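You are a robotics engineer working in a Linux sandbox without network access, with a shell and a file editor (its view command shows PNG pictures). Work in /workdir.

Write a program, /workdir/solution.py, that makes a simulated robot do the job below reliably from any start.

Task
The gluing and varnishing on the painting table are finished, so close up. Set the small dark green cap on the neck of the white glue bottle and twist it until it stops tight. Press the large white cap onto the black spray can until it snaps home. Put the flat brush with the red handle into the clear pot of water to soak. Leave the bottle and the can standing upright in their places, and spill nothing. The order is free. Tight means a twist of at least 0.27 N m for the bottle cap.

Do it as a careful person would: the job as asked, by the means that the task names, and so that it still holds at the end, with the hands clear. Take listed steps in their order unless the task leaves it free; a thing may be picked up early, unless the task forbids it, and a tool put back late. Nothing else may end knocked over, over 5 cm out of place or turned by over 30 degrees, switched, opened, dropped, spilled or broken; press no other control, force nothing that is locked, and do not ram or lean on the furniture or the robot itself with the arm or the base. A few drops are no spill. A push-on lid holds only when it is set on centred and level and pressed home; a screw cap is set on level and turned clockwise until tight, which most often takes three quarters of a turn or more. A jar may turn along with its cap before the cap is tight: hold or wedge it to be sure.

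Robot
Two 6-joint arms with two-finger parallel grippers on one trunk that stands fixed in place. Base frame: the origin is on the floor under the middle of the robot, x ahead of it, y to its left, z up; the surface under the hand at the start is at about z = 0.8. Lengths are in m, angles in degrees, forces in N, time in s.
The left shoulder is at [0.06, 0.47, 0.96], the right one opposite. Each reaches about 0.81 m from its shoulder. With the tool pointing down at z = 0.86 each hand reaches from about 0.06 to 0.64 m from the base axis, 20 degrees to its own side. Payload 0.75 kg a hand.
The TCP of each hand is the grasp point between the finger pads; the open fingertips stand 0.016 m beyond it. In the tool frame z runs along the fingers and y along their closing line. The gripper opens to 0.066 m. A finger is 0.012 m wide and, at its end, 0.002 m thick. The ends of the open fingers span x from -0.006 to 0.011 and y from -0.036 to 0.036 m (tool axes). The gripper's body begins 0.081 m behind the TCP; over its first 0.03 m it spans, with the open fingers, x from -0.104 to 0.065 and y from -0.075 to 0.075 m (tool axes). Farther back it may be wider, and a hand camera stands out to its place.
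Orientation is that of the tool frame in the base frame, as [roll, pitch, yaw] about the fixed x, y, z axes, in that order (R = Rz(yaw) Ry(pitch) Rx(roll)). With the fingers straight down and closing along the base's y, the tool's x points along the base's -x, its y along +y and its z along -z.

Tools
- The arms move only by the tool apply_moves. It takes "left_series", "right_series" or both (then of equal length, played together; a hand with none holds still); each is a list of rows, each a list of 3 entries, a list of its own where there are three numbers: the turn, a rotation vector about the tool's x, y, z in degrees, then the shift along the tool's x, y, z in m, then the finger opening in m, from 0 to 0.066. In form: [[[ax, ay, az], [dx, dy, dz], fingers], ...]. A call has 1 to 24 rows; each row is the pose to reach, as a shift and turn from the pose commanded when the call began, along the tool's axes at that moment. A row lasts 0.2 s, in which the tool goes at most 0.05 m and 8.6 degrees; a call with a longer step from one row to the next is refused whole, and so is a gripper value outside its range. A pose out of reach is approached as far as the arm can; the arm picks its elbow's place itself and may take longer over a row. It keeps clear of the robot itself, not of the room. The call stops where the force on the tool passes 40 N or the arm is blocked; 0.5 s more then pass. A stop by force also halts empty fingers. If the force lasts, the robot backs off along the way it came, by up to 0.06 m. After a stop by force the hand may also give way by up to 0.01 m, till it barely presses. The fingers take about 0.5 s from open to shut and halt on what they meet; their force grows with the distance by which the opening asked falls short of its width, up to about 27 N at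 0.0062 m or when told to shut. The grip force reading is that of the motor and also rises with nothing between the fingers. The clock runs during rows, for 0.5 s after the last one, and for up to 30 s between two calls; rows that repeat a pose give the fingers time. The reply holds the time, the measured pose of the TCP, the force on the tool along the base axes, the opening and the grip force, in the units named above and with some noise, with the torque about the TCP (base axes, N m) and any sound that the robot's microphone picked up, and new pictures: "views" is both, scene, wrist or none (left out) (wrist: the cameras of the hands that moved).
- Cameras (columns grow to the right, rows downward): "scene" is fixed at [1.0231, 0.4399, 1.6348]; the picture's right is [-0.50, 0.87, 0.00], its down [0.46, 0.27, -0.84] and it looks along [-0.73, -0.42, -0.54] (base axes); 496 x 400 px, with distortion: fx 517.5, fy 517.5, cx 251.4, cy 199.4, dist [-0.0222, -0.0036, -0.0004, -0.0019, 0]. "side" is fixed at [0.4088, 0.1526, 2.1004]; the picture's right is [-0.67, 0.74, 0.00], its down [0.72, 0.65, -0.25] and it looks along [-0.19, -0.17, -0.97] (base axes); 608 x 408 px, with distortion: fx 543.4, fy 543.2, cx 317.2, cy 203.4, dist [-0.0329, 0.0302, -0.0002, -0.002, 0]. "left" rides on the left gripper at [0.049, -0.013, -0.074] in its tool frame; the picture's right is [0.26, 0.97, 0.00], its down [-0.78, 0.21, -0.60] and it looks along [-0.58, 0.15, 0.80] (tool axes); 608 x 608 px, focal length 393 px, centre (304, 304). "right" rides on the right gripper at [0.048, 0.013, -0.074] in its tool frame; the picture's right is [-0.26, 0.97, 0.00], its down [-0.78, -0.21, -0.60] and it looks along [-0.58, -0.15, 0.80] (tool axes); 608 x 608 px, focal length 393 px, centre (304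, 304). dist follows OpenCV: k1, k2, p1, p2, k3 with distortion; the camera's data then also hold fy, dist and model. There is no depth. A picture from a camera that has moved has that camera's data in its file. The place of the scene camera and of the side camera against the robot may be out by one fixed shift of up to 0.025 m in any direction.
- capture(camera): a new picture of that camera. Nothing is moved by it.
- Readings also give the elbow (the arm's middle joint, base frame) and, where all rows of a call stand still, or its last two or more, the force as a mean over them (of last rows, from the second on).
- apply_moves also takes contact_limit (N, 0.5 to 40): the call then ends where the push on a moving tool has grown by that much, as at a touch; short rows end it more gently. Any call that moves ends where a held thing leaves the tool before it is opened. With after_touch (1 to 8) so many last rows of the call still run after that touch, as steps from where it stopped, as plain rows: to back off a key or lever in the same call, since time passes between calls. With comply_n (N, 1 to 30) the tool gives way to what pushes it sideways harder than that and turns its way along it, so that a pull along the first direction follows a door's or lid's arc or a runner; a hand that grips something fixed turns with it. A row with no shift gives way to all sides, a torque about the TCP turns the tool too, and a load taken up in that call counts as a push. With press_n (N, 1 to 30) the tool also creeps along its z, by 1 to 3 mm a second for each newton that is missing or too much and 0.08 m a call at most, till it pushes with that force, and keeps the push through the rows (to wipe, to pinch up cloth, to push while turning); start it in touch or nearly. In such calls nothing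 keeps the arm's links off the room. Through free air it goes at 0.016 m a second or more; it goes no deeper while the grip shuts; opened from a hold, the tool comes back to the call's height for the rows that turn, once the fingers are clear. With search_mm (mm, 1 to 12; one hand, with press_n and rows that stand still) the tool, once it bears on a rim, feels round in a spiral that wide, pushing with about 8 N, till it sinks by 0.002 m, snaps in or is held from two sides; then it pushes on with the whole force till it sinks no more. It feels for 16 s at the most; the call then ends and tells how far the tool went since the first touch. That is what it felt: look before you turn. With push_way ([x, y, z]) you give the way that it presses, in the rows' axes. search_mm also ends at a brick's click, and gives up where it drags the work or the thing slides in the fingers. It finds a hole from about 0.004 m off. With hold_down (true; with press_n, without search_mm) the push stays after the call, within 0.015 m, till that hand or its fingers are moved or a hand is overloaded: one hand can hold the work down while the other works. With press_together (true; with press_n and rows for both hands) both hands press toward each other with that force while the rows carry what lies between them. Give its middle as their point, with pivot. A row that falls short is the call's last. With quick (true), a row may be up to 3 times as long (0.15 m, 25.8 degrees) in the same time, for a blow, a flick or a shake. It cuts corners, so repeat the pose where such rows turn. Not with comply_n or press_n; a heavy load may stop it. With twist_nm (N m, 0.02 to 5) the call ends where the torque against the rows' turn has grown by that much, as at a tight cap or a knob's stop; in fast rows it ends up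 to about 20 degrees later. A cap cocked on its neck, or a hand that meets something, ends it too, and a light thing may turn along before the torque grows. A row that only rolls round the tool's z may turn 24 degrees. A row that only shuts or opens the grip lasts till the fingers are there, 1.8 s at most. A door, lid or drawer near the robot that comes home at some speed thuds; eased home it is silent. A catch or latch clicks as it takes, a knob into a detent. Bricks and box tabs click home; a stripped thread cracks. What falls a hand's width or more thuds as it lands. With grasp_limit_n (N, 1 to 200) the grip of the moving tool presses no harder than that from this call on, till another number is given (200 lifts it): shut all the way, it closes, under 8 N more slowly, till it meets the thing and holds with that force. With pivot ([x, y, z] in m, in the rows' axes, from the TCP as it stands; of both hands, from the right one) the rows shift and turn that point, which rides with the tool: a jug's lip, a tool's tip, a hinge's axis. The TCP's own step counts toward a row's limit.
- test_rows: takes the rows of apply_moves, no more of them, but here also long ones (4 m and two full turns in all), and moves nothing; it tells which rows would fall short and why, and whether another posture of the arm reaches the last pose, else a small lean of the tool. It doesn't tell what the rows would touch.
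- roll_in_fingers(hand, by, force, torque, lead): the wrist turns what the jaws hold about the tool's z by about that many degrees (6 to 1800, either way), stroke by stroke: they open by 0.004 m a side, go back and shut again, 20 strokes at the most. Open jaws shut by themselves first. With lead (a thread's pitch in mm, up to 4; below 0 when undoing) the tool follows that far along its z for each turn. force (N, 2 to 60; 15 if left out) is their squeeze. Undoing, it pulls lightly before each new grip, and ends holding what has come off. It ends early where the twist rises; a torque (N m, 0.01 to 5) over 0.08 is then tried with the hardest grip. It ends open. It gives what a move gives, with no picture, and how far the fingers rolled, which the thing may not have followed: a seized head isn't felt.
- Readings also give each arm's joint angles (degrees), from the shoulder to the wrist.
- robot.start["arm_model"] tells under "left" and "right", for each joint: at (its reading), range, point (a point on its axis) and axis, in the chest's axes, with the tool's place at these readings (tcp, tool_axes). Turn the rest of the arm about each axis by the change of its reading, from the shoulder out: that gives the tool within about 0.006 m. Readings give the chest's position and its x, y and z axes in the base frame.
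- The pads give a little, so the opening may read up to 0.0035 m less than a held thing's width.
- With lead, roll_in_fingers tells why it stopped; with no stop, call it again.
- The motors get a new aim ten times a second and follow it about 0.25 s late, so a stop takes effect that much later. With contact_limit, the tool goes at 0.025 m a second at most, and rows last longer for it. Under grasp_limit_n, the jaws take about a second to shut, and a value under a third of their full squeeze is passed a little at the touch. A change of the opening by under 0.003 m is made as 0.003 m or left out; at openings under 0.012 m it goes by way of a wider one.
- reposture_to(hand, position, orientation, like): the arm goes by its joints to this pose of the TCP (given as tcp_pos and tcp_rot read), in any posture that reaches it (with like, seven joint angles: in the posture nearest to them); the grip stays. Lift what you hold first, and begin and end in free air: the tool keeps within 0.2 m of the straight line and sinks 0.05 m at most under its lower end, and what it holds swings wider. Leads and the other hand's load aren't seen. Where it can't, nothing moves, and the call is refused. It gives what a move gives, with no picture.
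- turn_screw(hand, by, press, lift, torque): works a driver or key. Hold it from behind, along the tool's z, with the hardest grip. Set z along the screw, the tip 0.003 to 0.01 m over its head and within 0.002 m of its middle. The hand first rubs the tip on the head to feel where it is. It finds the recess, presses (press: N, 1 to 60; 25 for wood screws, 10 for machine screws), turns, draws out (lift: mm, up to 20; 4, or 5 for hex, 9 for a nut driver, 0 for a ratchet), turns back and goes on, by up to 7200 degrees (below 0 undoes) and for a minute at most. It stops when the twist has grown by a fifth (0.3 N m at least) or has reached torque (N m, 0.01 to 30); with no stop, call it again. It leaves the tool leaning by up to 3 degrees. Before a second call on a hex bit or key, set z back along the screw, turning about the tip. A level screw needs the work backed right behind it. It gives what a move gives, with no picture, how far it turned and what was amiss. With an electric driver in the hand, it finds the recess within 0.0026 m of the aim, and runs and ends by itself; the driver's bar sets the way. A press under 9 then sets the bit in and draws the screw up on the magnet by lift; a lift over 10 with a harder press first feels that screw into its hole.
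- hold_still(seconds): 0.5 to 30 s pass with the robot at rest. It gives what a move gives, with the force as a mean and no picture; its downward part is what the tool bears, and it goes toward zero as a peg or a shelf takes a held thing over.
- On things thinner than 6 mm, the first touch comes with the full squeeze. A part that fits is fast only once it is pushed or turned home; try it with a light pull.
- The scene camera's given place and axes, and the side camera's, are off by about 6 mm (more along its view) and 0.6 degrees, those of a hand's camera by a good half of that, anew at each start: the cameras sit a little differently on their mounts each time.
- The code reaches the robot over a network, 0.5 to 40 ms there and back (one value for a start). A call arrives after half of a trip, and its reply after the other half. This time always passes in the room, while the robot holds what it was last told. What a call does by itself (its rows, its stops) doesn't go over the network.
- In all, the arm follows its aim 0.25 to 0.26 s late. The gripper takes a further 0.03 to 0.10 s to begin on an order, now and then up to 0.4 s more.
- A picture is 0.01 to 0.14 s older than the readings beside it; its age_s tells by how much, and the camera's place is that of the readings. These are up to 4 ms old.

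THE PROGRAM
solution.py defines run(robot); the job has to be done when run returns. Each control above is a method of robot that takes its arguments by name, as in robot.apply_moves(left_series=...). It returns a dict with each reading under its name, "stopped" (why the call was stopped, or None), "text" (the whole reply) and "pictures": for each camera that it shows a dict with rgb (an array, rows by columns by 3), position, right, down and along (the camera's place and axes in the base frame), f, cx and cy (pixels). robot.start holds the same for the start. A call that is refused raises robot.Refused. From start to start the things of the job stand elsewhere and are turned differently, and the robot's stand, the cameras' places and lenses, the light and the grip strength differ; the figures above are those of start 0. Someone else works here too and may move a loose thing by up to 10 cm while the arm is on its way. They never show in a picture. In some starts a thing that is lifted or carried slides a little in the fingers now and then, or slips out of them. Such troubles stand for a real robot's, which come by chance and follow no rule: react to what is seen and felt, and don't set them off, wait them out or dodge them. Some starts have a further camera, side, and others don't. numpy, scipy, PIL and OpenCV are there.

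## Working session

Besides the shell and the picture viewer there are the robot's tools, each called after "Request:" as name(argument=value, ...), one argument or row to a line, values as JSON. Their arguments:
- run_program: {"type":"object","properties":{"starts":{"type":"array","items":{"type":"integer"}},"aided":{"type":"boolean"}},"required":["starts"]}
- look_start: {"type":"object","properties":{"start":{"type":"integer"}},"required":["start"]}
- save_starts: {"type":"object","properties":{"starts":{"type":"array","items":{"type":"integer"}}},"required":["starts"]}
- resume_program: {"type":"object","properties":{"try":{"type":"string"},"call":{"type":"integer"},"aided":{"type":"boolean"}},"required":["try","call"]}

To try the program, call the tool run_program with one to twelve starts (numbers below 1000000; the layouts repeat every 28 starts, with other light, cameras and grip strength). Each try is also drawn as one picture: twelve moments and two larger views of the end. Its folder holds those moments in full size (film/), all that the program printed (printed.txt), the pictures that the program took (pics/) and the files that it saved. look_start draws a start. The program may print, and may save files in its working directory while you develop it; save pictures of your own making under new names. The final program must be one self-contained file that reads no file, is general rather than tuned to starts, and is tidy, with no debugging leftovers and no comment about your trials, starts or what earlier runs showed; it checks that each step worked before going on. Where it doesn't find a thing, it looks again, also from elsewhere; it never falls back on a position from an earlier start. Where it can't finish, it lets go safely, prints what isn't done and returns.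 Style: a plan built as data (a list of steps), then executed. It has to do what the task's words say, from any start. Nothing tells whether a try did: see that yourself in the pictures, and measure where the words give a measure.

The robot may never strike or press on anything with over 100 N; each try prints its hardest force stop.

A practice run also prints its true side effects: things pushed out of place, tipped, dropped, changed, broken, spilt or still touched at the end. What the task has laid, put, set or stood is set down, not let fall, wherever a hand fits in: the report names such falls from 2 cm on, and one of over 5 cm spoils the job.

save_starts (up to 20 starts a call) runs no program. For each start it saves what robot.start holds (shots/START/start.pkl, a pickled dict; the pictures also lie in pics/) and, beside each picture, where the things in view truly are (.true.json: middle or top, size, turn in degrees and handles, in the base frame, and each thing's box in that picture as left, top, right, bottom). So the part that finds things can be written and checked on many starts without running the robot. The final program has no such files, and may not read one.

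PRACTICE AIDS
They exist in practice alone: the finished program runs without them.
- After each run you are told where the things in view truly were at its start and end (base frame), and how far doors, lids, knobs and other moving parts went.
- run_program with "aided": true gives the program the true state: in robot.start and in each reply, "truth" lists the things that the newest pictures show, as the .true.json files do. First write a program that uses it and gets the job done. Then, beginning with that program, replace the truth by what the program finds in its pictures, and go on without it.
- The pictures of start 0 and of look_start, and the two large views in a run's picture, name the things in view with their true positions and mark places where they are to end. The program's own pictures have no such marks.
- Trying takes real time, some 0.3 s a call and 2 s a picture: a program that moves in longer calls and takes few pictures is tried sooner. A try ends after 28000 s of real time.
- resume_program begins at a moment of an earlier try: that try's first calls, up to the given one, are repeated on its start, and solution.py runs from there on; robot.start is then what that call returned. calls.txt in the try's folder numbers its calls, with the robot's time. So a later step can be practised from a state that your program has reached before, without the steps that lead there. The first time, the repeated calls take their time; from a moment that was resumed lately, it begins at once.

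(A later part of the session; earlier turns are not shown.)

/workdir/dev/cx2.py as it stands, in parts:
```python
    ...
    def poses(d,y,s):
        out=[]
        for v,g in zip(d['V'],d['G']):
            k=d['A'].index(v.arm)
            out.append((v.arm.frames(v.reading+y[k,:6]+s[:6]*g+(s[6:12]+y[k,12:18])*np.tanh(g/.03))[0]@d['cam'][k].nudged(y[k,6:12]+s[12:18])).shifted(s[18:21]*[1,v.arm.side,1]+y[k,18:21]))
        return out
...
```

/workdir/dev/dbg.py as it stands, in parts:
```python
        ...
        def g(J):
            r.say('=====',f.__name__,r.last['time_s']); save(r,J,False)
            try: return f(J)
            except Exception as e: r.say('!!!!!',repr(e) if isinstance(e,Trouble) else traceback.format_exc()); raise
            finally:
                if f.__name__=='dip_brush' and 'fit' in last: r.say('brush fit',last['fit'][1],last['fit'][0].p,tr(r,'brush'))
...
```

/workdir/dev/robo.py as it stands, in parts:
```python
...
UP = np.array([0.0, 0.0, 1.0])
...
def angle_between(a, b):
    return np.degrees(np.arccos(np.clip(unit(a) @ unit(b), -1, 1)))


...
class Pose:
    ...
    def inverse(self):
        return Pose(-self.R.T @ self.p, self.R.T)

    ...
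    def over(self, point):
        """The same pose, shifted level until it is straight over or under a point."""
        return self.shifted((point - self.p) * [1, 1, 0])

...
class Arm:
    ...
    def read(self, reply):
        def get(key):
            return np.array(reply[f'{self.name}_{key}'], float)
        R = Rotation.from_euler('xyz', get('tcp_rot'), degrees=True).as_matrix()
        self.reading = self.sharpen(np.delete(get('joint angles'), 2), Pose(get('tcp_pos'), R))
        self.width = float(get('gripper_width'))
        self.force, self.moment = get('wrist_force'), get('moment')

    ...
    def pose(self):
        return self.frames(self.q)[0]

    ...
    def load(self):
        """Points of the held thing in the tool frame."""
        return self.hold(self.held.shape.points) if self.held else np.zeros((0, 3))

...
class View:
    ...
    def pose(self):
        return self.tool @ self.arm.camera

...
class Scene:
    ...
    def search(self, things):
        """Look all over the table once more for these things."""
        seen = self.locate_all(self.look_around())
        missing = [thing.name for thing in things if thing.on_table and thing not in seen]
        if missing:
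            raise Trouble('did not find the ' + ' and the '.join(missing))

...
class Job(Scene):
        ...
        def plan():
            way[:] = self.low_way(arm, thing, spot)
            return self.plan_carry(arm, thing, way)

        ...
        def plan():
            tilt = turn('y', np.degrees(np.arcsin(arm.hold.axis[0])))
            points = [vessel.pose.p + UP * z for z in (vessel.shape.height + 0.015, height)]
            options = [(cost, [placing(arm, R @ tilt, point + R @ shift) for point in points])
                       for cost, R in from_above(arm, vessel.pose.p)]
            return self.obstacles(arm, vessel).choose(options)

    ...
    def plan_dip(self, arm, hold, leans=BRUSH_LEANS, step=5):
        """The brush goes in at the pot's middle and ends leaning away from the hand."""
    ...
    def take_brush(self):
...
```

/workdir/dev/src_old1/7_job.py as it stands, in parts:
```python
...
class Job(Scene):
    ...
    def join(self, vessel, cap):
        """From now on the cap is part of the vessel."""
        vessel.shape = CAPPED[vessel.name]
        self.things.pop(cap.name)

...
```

```bash
cd /workdir/dev; export OMP_NUM_THREADS=1; cat > t39.py <<'EOF'
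"""room for dipping, by grasp place"""
from dbg import *
import glob,sys,re,time
seen={}
for d in sorted(glob.glob('/workdir/runs/052_*')+glob.glob('/workdir/runs/049_*')+glob.glob('/workdir/runs/042_*')+glob.glob('/workdir/runs/040_*')): seen[int(d.split('start')[1])%28]=d
bg=brush_grasps
class Done(Exception): pass
def carry(s,arm,thing,spot):
    s.moves.append((thing.name[:3],np.round(spot-thing.pose.p,2)[:2].tolist())); thing.pose=thing.pose.over(spot)
Job.carry=carry; Job.park=lambda s,*a:None
def pick_up(s,arm,thing,plan,*a):
    m=plan(); g=thing.pose.inverse()@m.poses[1]; dip=s.plan_dip(arm,g.inverse())
    raise Done('%s t%.0f room %.0f/%.0f'%(arm.name[0],angle_between(g.axis,-UP),m.room*1e3,dip.room*1e3))
Job.pick_up=pick_up
for k in sorted(seen)[int(sys.argv[1])::2]:
    d=seen[k]; n=int(re.search(r'(\d+) ===== take_brush',open(d+'/dev.txt').read())[1]); o=[]
    for place in (-.065,-.05,-.04,-.033):
        J=pickle.load(open(d+'/ck_%03d.pkl'%n,'rb'))[0]; J.moves=[]
        robo.brush_grasps=lambda p,t:bg((place,) if len(p)<3 else p,t)
        try: J.take_brush()
        except (Done,Trouble) as e: o.append(str(e)+''.join(map(str,J.moves)))
    print(k,' | '.join(o),flush=True)
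EOF
(timeout 560 python t39.py 0 > y1.txt 2>&1 &) ; timeout 560 python t39.py 1 > y2.txt 2>&1; sleep 15; sort -n y1.txt y2.txt
```

```text
0 l t10 room 30/24 | r t10 room 27/23 | l t20 room 29/13 | l t20 room 29/7
1 r t10 room 20/36 | r t20 room 23/22 | r t30 room 18/13 | r t30 room 21/7
2 r t10 room 30/32 | r t20 room 30/22 | r t20 room 30/13 | l t20 room 19/7
3 r t20 room 26/32 | r t30 room 26/23 | r t20 room 26/13 | r t30 room 26/7
4 r t0 room 30/27 | r t10 room 25/23 | r t10 room 27/14 | r t10 room 29/7
5 l t0 room 19/37('bru', [0.04, 0.04]) | l t10 room 20/23('bru', [0.04, 0.04]) | l t20 room 26/13('bru', [0.0, 0.06]) | l t20 room 25/7('bru', [0.0, 0.06])
6 l t20 room 30/25 | l t20 room 30/22 | l t20 room 30/13 | r t10 room 30/7
7 r t20 room 29/33 | r t20 room 29/23 | r t20 room 29/13 | r t20 room 29/7
8 r t0 room 28/21('bru', [-0.02, -0.02]) | r t0 room 15/19 | r t0 room 19/14 | r t0 room 19/7
9 r t10 room 27/35 | r t20 room 23/22 | r t20 room 24/13 | r t20 room 23/7
11 r t20 room 31/31 | r t20 room 31/23 | r t20 room 31/13 | r t20 room 31/7
12 r t0 room 31/25 | r t10 room 30/22 | r t20 room 26/13 | l t0 room 19/7
13 r t20 room 29/21 | r t20 room 21/23 | r t30 room 25/13 | r t30 room 19/7
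14 r t0 room 25/27('bru', [-0.02, 0.02]) | r t0 room 20/23('bru', [-0.02, 0.0]) | r t0 room 25/13('bru', [-0.02, 0.0]) | r t10 room 30/7('bru', [-0.04, 0.0])
15 l t20 room 20/27 | r t30 room 17/23 | l t30 room 13/14 | l t20 room 21/7('bru', [-0.02, 0.0])
16 l t10 room 24/32 | l t10 room 30/22 | l t10 room 30/13 | l t0 room 28/7
17 l t20 room 29/32 | r t20 room 29/22 | r t20 room 28/13 | r t20 room 28/7
18 r t30 room 26/23('bru', [-0.02, -0.02]) | r t30 room 17/23('bru', [-0.02, -0.02]) | r t40 room 19/13('bru', [-0.02, -0.02]) | r t30 room 20/7('bru', [-0.02, -0.04])
19 r t0 room 28/21 | r t10 room 21/23 | r t10 room 25/14 | r t10 room 27/7
20 r t10 room 30/31 | r t20 room 29/22 | r t20 room 29/13 | r t20 room 29/7('bru', [0.06, -0.06])
21 l t10 room 27/37 | l t20 room 25/23 | l t20 room 29/13 | l t20 room 30/7
22 l t0 room 24/21('bru', [0.0, 0.12]) | l t10 room 20/23('bru', [0.0, 0.12]) | l t0 room 24/14('bru', [0.0, 0.12]) | l t0 room 22/8('bru', [0.0, 0.08])
23 r t30 room 21/22('bru', [0.0, -0.04]) | r t30 room 18/23('bru', [0.0, -0.04]) | r t0 room 15/14 | r t0 room 20/7
24 l t0 room 21/37 | l t0 room 30/23 | l t10 room 25/13 | l t0 room 19/8
25 l t10 room 31/30 | l t20 room 30/22 | l t20 room 30/13 | r t0 room 23/7('bru', [0.0, -0.04])
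26 l t20 room 11/28 | l t0 room 19/23 | l t0 room 25/14 | l t0 room 29/8
27 r t20 room 29/36 | r t30 room 28/23 | r t30 room 28/13 | r t30 room 22/7
```

```bash
cd /workdir/dev; wc -l src/*.py; cat src/7_job.py
```

```text
  129 src/1_geometry.py
  408 src/2_arm.py
  136 src/3_vision.py
   89 src/4_calibration.py
  212 src/5_things.py
  327 src/6_scene.py
  429 src/7_job.py
   53 src/8_plan.py
 1783 total
# ---------------------------------------------------------------- the job

CAN_RIM, CAP_SEAT, CAP_TIGHT = 0.189, 0.148, 0.143  # heights of the caps' lower edges once on
CAP_GRIP = 0.02  # the tool's height over the bottle cap's lower edge
LOWEST_GRIP = 0.15  # with the tool any lower, the fingertips rub on the bottle's shoulder
OFF_CENTRE = 0.006  # so far from the middle, the bottle cap is sure to land on the neck's rim
NECK_SHIFTS = [turn('z', 137.5 * k) @ [0.0007 * k ** 0.5, 0, 0] for k in range(28)]  # a spiral
RIM_SHIFTS = np.array([(0, 0, 0), (2, 0, 0), (0, 2, 0), (0, -2, 0), (-2, 0, 0)]) / 1000
CARRYING_PLACES = (-0.05, -0.065, -0.02, 0.015, 0.035, 0.055)  # along the brush
BRUSH_LEANS = (20, 25, 12)
BRUSH_RESTS = [(31, 0.036), (23, 0.016), (15, -0.002)]  # lean and tip's place once it is let go
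WRIST_BENT_BACK = [0, 0, 0, 0, -40, 0]
STROKE = 288  # how far the wrist rolls in one go
TIGHT = 0.27  # N m
SPOT_SHIFTS = sorted((np.array([x, y, 0]) * 0.02 for x in range(-13, 8) for y in range(-13, 11)),
                     key=np.linalg.norm)


def from_above(arm, point, tilts=(0,)):
    """Ways for a hand to come down on a point: their costs and tool axes."""
    outward = bearing(point - arm.shoulder)
    return [(2e-4 * tilt + 4e-5 * abs(angle), pointing(outward + angle, tilt))
            for tilt in tilts for angle in range(-150, 151, 10)]


def brush_grasps(places, tilts):
    """Grasps across the lying brush, in its own frame, with their costs."""
    return [(2e-4 * abs(tilt - 25) + 0.1 * abs(x - places[0]),
             Pose([x, 0, Brush.height / 2], pointing(0, tilt, roll)) @ Pose(-PAD_TIP))
            for x in places for tilt in tilts for roll in (0, 180)]


def leaning_brush(lean, ahead, height):
    """The pose in a pot of a brush that leans back, with its tip so far ahead of the middle."""
    R = turn('y', 90 - lean)
    return Pose([ahead, 0, height] - R @ Brush.TIP, R)


def placing(arm, R, point):
    """The tool pose, with axes close to R, at which the held thing stands level on a point."""
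    R = swing(R @ arm.hold.axis, UP) @ R
    return Pose(point - R @ arm.hold.p, R)


def backward(pose):
    """The level direction of the hand's camera side."""
    return unit(np.cross(pose.R[:, 1], -UP))


def best_arm(arms, plan):
    """The arm for which plan(arm) finds the best move, or None."""
    scores = {}
    for arm in arms:
        with suppress(Trouble):
            scores[arm] = plan(arm).score
    return max(scores, key=scores.get, default=None)


class Job(Scene):
    def __init__(self, robot):
        super().__init__(robot)
        self.can, self.can_cap = self.things['can'], self.things['can cap']
        self.bottle, self.bottle_cap = self.things['bottle'], self.things['bottle cap']
        self.pot, self.brush = self.things['pot'], self.things['brush']
        self.twister = None  # the arm that screws the bottle cap on
        self.is_tight = False

    # Moving a thing to where there is room to work on it

    def is_on_table(self, thing, shift):
        """Whether a thing can be shifted so without coming close to the table's edge."""
        return shift[0] >= min(0, self.table_edge + 0.015 - self.cloud(thing)[:, 0].min())

    def low_way(self, arm, thing, spot):
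        """Shifts that take a thing to a spot, just above the table."""
        obstacles, shift = self.obstacles(arm, thing), (spot - thing.pose.p) * [1, 1, 0]
        cloud = thing.pose(thing.shape.points[::3])
        at_start, at_end = (0.8 * obstacles.gaps(cloud + end).min() for end in (0, shift))
        room = min(0.012, at_start, max(at_end, LEAST_ROOM))
        for height, bend in product((0.012, 0.04), (0, 0.05, -0.05, 0.1, -0.1)):
            middle = shift / 2 + bend * unit(np.cross(UP, shift))
            way = [height * UP, height * UP + middle, height * UP + shift, shift]
            if (self.is_on_table(thing, np.minimum(middle, shift))
                    and obstacles.gaps(cloud + polyline(way, 0.01)[0][:, None]).min() > room):
                return way
        raise Trouble(f'there is no clear way for the {thing.name}')

    def plan_carry(self, arm, thing, way):
        """A grasp with which the brush or the bottle can be carried along a way."""
        if thing is self.brush:
            grasps = [(cost, thing.pose @ grasp)
                      for cost, grasp in brush_grasps(CARRYING_PLACES, range(-45, 46, 15))]
        else:
            top = thing.pose.p + UP * (thing.shape.height - 0.009)
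            grasps = [(cost, Pose(top, R) @ Pose(-PAD_END))
                      for cost, R in from_above(arm, top, (0, 12, 24, 36, 48))]
        options = [(cost, [grasp.shifted(shift) for shift in (0.025 * UP, 0, *way)])
                   for cost, grasp in grasps]
        move = self.obstacles(arm, thing, opening=SMALL_OPENING).choose(options)
        return replace(move, poses=move.poses[:2])

    def carry(self, arm, thing, spot):
        """Move a thing in short stages, so that it is lifted again if it sinks in the jaws."""
        way = []

        def plan():
            way[:] = self.low_way(arm, thing, spot)
            return self.plan_carry(arm, thing, way)

        self.pick_up(arm, thing, plan, SMALL_OPENING, 0.012)
        thing.home = thing.home or thing.pose
        for shift in (way[0], *polyline(way[:-1], 0.04)[0], way[-2]):
            arm.reach(thing.pose.shifted(shift) @ arm.hold.inverse(), 0.4, 0.004)
            self.check_hold(arm, self.snap(arm))
        thing.pose = thing.pose.over(spot)
        self.set_down(arm)
        self.confirm(arm, thing)

    def make_room(self, thing, suits, arms):
        """Unless suits(room) holds where a thing is, carry it to the nearest spot where it does.

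        Tell whether there is such a spot.
        """
        here = thing.pose

        def suits_at(shift, room):
            thing.pose = here.shifted(shift)
            suitable, thing.pose = suits(room), here
            return suitable

        if suits(0.012):
            return True
        for room, farthest in ((0.018, 0.15), (0.014, 0.3), (LEAST_ROOM, 0.3)):
            for shift in SPOT_SHIFTS:
                if (np.linalg.norm(shift) <= farthest and self.is_on_table(thing, shift)
                        and suits_at(shift, room)):
                    if not shift.any():
                        return True
                    spot = here.p + shift
                    carrier = best_arm(arms, lambda arm: self.plan_carry(
                        arm, thing, self.low_way(arm, thing, spot)))
                    if carrier:
                        self.carry(carrier, thing, spot)
                        if not suits(LEAST_ROOM):
                            raise Trouble(f'the {thing.name} came to stand off its new spot')
                        return True
        return False

    # Both caps

    def offer_cap(self, arm, vessel, height, shift=(0, 0, 0)):
        """Bring the held cap down level to a height on its vessel.

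        The shift takes it off centre: toward the hand's camera side, and along the closing line.
        """
        def plan():
            tilt = turn('y', np.degrees(np.arcsin(arm.hold.axis[0])))
            points = [vessel.pose.p + UP * z for z in (vessel.shape.height + 0.015, height)]
            options = [(cost, [placing(arm, R @ tilt, point + R @ shift) for point in points])
                       for cost, R in from_above(arm, vessel.pose.p)]
            return self.obstacles(arm, vessel).choose(options)

        self.deliver(arm, vessel, plan)

    @staticmethod
    def depth(arm, vessel):
        """The height of the held cap's lower edge on its vessel."""
        return (arm.pose @ arm.hold).p[2] - vessel.pose.p[2]

    def leave_cap(self, arm, vessel, height):
        """Let go of the cap; tell whether it sits well. It is then part of the vessel."""
        cap, place = arm.held, arm.held.pose
        self.let_go(arm, 0.05, UP)
        del self.things[cap.name]
        view = self.unhidden(self.snap(arm), vessel)
        pose, capped = track(cap.shape, vessel.pose, vessel.spread, view, Pose(height * UP))
        _, bare = track(vessel.shape, vessel.pose, vessel.spread, view)
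        if capped < min(SURELY_SEEN, bare):
            self.things[cap.name], cap.pose = cap, place
            return False
        vessel.pose = vessel.pose.over(pose.p)
        vessel.shape, cap.on_table = vessel.shape.with_cap(cap.shape, height), False
        return True

    # The spray can

    def take_can_cap(self):
        """The cap is nearly as wide as the jaws, so they sweep onto it from the side."""
        arm, cap = self.nearest_arm(self.can_cap.pose.p), self.can_cap
        over_can = self.can.pose.p + UP * 0.33
        for tilt in range(0, 61, 10):
            posture = arm.solve(Pose(over_can, pointing(bearing(over_can - arm.shoulder), tilt)))
            if posture is not None and arm.at_ease(posture):
                break

        def plan():
            point, options = cap.pose.p + UP * 0.042, []
            for cost, R in from_above(arm, point, [tilt, tilt + 15, tilt + 30]):
                grasp = Pose(point, R) @ Pose(-PAD_MIDDLE)
                beside = grasp.shifted(0.03 * backward(grasp))
                options.append((cost, [beside.shifted(0.04 * UP), beside, grasp]))
            return self.obstacles(arm, cap, opening=FULLY_OPEN).choose(options)

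        self.pick_up(arm, cap, plan, FULLY_OPEN)

    def push_home(self, arm):
        """Press the held cap and tell whether it snapped. If not, it ends lifted off the can."""
        def has_snapped():
            return 'snap' in arm.reports

        arm.reports = ''
        arm.press_until(lambda: has_snapped() or self.depth(arm, self.can) < CAN_RIM - 0.007,
                        range(2, 15, 2))
        arm.press(1, 5)
        if has_snapped():
            return True
        arm.reach(arm.pose.shifted(0.015 * UP), 0.3, 0.005)
        if has_snapped():  # it went home as the push eased, so the can hangs on it
            arm.lower_to_touch()
            return True
        arm.reach(arm.pose.shifted(0.045 * UP), 0.4, 0.005)
        return False

    def press_can_cap(self):
        """Press the cap until it snaps. If it rides on the rim, try again just beside."""
        arm = self.bearer(self.can_cap)
        creep = 0.0005 + 0.009 * arm.hold.axis[0] ** 2  # a leaning hand slips forward as it presses
        for shift in RIM_SHIFTS + [creep, 0, 0]:
            self.offer_cap(arm, self.can, CAN_RIM + 0.008, shift)
            if self.push_home(arm):
                break
        else:
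            raise Trouble('the can cap did not snap home')
        if not self.leave_cap(arm, self.can, CAN_RIM):
            raise Trouble('the can cap did not stay on')

    # The brush

    def plan_dip(self, arm, hold, leans=BRUSH_LEANS, step=5):
        """The brush goes in at the pot's middle and ends leaning away from the hand."""
        pot, options = self.pot, []
        for angle, lean in product(range(-150, 151, step), leans):
            frame = Pose(pot.pose.p, turn('z', bearing(arm.shoulder - pot.pose.p) + angle))
            stances = (leaning_brush(lean, 0, pot.shape.height + 0.02),
                       leaning_brush(lean, (lean - 5) / 1000, 0.011))
            options.append((6e-5 * abs(angle) + 1e-3 * abs(lean - leans[0]),
                            [frame @ stance @ hold.inverse() for stance in stances]))
        return self.obstacles(arm, self.brush, opening=SMALL_OPENING).choose(options)

    def dipping_grasps(self, arm):
        """The grasps on the handle with which this arm can dip the brush."""
        options = []
        for cost, grasp in brush_grasps((-0.05, -0.065), range(0, 51, 10)):
            with suppress(Trouble):
                room = self.plan_dip(arm, grasp.inverse(), BRUSH_LEANS[:1], 15).room
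                options.append((cost + max(AMPLE_ROOM - room, 0), grasp))
        return options

    def lay_brush_flat(self):
        """If the brush stands on its narrow side, pinch it aslant so that it tips over."""
        brush, opening = self.brush, 0.036
        if not isinstance(brush.shape, BrushOnEdge):
            return

        def plan(arm):
            grasps = [(cost, brush.pose @ Pose(0.015 * UP, turn('x', slant)) @ grasp)
                      for cost, grasp in brush_grasps((0.045, 0.02, 0.07), range(-40, 41, 20))
                      for slant in (35, -35)]
            options = [(cost, [grasp @ Pose([0, 0, -0.03]), grasp]) for cost, grasp in grasps]
            return self.obstacles(arm, brush, opening=opening).choose(options)

        arm = best_arm(self.arms, plan) or self.nearest_arm(brush.pose.p)
        self.close_on(arm, brush, lambda: plan(arm), opening)
        arm.jaws(opening)
        arm.reach(arm.pose @ Pose([0, 0, -0.04]), 0.3, 0.005)
        self.search([brush])
        if isinstance(brush.shape, BrushOnEdge):
            raise Trouble('the brush does not lie flat')

    def take_brush(self):
        brush, grasps = self.brush, {arm: self.dipping_grasps(arm) for arm in self.arms}

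        def plan(arm, room=LEAST_ROOM):
            options = [(cost, [(brush.pose @ grasp).shifted(0.025 * UP), brush.pose @ grasp])
                       for cost, grasp in grasps[arm]]
            return self.obstacles(arm, brush, opening=SMALL_OPENING).choose(options, least=room)

        def taker(room=LEAST_ROOM):
            return best_arm(self.arms, lambda arm: plan(arm, room))

        def is_within_reach(room):
            return best_arm(self.arms, lambda arm: self.plan_carry(arm, brush, []))

        if not self.make_room(brush, taker, self.arms) and self.bottle.pose:
            self.make_room(self.bottle, is_within_reach, self.arms)
            self.make_room(brush, taker, self.arms)
        arm = taker() or self.nearest_arm(brush.pose.p)
        self.park(self.partner(arm))
        self.pick_up(arm, brush, lambda: plan(arm), SMALL_OPENING, 0.04)

    def dip_brush(self):
        arm, brush = self.bearer(self.brush), self.brush
        self.deliver(arm, self.pot, lambda: self.plan_dip(arm, arm.hold))
        self.let_go(arm, 0.06)
        frame = Pose(self.pot.pose.p, turn('z', bearing(brush.pose.R[:, 0])))
        view, spread = self.snap(arm), np.array([0.003, 0.003, 0.002, 2, 2, 12])
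        brush.pose, support = best_fit(
            track(brush.shape, frame, spread, view, leaning_brush(lean, ahead, 0.006))
            for lean, ahead in BRUSH_RESTS)
        if support < SEEN or not brush.shape.has_colour([view], brush.pose):
            self.search([brush])
        if brush.pose.p[2] < TABLE + 0.05:
            raise Trouble('the brush does not stand in the pot')
        brush.on_table = False

    # The glue bottle

    def plan_cap_grasp(self, arm):
        point = self.bottle_cap.pose.p + UP * CAP_GRIP
        options = [(cost, [Pose(point + 0.02 * UP, R), Pose(point, R)])
                   for cost, R in from_above(arm, point)]
        return self.obstacles(arm, self.bottle_cap, opening=SMALL_OPENING).choose(options)

    def plan_side_grasp(self, arm, least=LEAST_ROOM):
        point, options = self.bottle.pose.p + UP * 0.078, []
        for angle in range(-40, 41, 8):
            grasp = Pose(point, pointing(bearing(point - arm.shoulder) + angle, 82))
            grasp = grasp @ Pose(-PAD_MIDDLE + [0, 0, 0.004])
            options.append((1e-4 * abs(angle), [grasp @ Pose([0, 0, -0.06]), grasp]))
        obstacles = self.obstacles(arm, self.bottle, self.bottle_cap, opening=FULLY_OPEN)
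        return obstacles.choose(options, WRIST_BENT_BACK, least)

    def plan_screwing(self, arm):
        """Come down on the cap with the wrist wound up and with room for a whole stroke."""
        point = self.bottle.pose.p + UP * (CAP_SEAT + CAP_GRIP)
        R = pointing(bearing(point - arm.shoulder), 0, -STROKE / 2 - 6)
        poses = [Pose(point + 0.025 * UP, R)] + [Pose(point, R @ turn('z', roll))
                                                 for roll in np.linspace(0, STROKE + 12, 4)]
        move = self.obstacles(arm, self.bottle, opening=SMALL_OPENING).choose([(0, poses)])
        return replace(move, poses=poses[:2])

    def bring_bottle(self):
        """Have the bottle stand where one hand can hold it while the other screws the cap on."""
        arm = self.twister = self.nearest_arm(self.bottle.pose.p)

        def suits(room):
            with suppress(Trouble):
                self.plan_side_grasp(self.partner(arm), room)
                return self.plan_screwing(arm).room > room and (
                    not self.bottle_cap.on_table or self.plan_cap_grasp(arm).room > room)

        if not self.make_room(self.bottle, suits, [arm]):
            raise Trouble('there is no spot with room to work on the bottle')

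    def take_bottle_cap(self):
        arm = self.twister
        self.pick_up(arm, self.bottle_cap, lambda: self.plan_cap_grasp(arm), SMALL_OPENING)

    def seat_bottle_cap(self, arm):
        """Feel the neck's height off centre, then try round the middle till the cap sinks in."""
        def sinks_below(depth):
            return arm.press_until(lambda: self.depth(arm, self.bottle) < depth, (2, 3, 4))

        self.offer_cap(arm, self.bottle, self.bottle.shape.height + 0.004, [0, OFF_CENTRE, 0])
        centred = arm.pose @ Pose([0, -OFF_CENTRE, 0])
        sinks_below(0)
        rim = self.depth(arm, self.bottle)
        centred.p[2] = arm.pose.p[2] + 0.005
        for shift in NECK_SHIFTS:
            arm.reach(centred.over(arm.pose.p).shifted(0.002 * UP), 0.3)
            arm.reach(centred.shifted(shift), 0.3, 0.0007)
            if sinks_below(rim - 0.0045):
                return arm.press(1, 5)
        raise Trouble('the bottle cap did not slip over the neck')

    def set_bottle_cap(self):
        """Set the cap on the neck. If it comes to sit cocked, take it off and set it on anew."""
        arm, cap = self.twister, self.bottle_cap
        for _ in range(3):
            self.seat_bottle_cap(arm)
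            grasp = arm.pose.shifted(-0.003 * UP)
            if self.leave_cap(arm, self.bottle, CAP_SEAT):
                return
            arm.reach(grasp, 0.3, 0.001)
            arm.jaws(0.0)
            if arm.width < 2 * cap.shape.radius - 0.004:
                raise Trouble('the bottle cap fell off the neck')
            self.lift(arm, cap, 0.03)
        raise Trouble('the bottle cap does not sit level')

    def hold_bottle(self):
        arm = self.partner(self.twister)
        self.close_on(arm, self.bottle, lambda: self.plan_side_grasp(arm), FULLY_OPEN)

    def screw_bottle_cap(self):
        """Turn the cap stroke by stroke until it is tight. The pads slip, sparing the thread."""
        arm, twists = self.twister, []
        self.close_on(arm, self.bottle, lambda: self.plan_screwing(arm), SMALL_OPENING)
        wound_up = Pose(UP * (TABLE + CAP_SEAT + CAP_GRIP - 0.003), arm.pose.R).over(arm.pose.p)
        for _ in range(5):
            for _ in range(8):
                arm.press(5, 4, arm.clockwise(STROKE / 8))
                if self.partner(arm).is_empty():
                    raise Trouble('the bottle gave way while its cap was turned')
                twists.append(arm.moment[2])
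                friction = min(np.median(twists), 0.15)
                if twists[-1] - friction > TIGHT + 0.05 and arm.pose.p[2] > TABLE + LOWEST_GRIP:
                    arm.press(5, 3, arm.clockwise(12))
                    self.bottle.shape = SHAPES['bottle'].with_cap(SHAPES['bottle cap'], CAP_TIGHT)
                    self.is_tight = True
                    return
            arm.jaws(SMALL_OPENING)
            arm.roll(-STROKE)
            arm.reach(wound_up, 0.3, 0.001)
            arm.jaws(0.0)
        raise Trouble('the bottle cap did not get tight')

    def release_bottle(self):
        self.let_go(self.twister)
        self.let_go(self.partner(self.twister), 0.07)
        self.confirm(self.twister, self.bottle)

    def return_bottle(self):
        if self.bottle.home and has_moved(self.bottle.home, self.bottle.pose, 0.015):
            if not (self.is_tight or self.bottle_cap.on_table):
                raise Trouble('the bottle cannot be carried by a loose cap')
            self.carry(self.twister, self.bottle, self.bottle.home.p)
```

```bash
cd /workdir/dev; cat src/8_plan.py; cat full.py; cat build.py; cat rep.py
```

```text
# ---------------------------------------------------------------- the plan

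@dataclass
class Task:
    goal: str
    things: list  # whose places have to be known
    steps: list
    after: str = ''  # a goal that has to be reached first


SURVEYED, CAP_SET = 'survey the table', 'set the green cap on the glue bottle'
PLAN = [
    Task(SURVEYED, [], [Job.survey]),
    Task('press the white cap onto the spray can', ['can', 'can cap'],
         [Job.take_can_cap, Job.press_can_cap], after=SURVEYED),
    Task('put the brush into the pot', ['pot', 'brush'],
         [Job.park, Job.lay_brush_flat, Job.take_brush, Job.dip_brush], after=SURVEYED),
    Task(CAP_SET, ['bottle', 'bottle cap'],
         [Job.park, Job.bring_bottle, Job.take_bottle_cap, Job.set_bottle_cap], after=SURVEYED),
    Task('twist the green cap tight', ['bottle'],
         [Job.park, Job.hold_bottle, Job.screw_bottle_cap, Job.release_bottle], after=CAP_SET),
    Task('put the glue bottle back in its place', ['bottle'],
         [Job.park, Job.return_bottle], after=SURVEYED),
    Task('take the hands clear', [], [Job.park]),
]
ATTEMPTS = 6


def carry_out(job, task):
    """Run a task's steps. After any trouble: empty the hands, look afresh and begin again."""
    things = [job.things[name] for name in task.things]
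    for attempt in range(ATTEMPTS):
        try:
            if things and (attempt or not all(thing.pose for thing in things)):
                job.search(things)
            for step in task.steps:
                step(job)
            return True
        except Exception as trouble:
            print(f'Trouble while trying to {task.goal}: {trouble}.')
        try:
            job.make_safe()
        except Exception as trouble:
            print(f'Trouble while backing off: {trouble}.')
    return False


def run(robot):
    job, undone = Job(robot), []
    for task in PLAN:
        if task.after in undone or not carry_out(job, task):
            undone.append(task.goal)
    print('Not done: ' + '; '.join(undone) + '.' if undone else 'The painting table is closed up.')
import sys; sys.path.insert(0,'/workdir/dev')
import dbg,robo
def run(robot):
    r=dbg.Proxy(robot); dbg.hook(r); dbg.guard(r,lambda:robo.run(r))
import glob,sys
src=''.join(open(f).read() for f in sorted(glob.glob('/workdir/dev/src/*.py')))
open('/workdir/dev/robo.py','w').write(src)
if len(sys.argv)>1 and sys.argv[1]=='final': open('/workdir/solution.py','w').write(src)
"""short report of dev runs"""
import sys,glob,re
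for d in sorted(sum([glob.glob('/workdir/runs/'+a+'*') for a in sys.argv[1:]],[])):
    print('#####',d.split('/')[-1]); L=open(d+'/dev.txt').read().split('\n')
    for l in L:
        m=re.search(r'sup (\S+)',l); p=re.search(r'presence .* (0\.\d+|1\.0) \(',l)
        if any(k in l for k in('!!!!!','REFUSED','Traceback','Error','END','False',' >> ','make_safe')) and 'heard: snap' not in l or (m and float(m[1])<(.45 if 'LOCATE' in l else .55)) or (p and 'capped' in l and float(p[1])<.6): print(l[:200])
    print(open(d+'/printed.txt').read().strip()[-600:])
```

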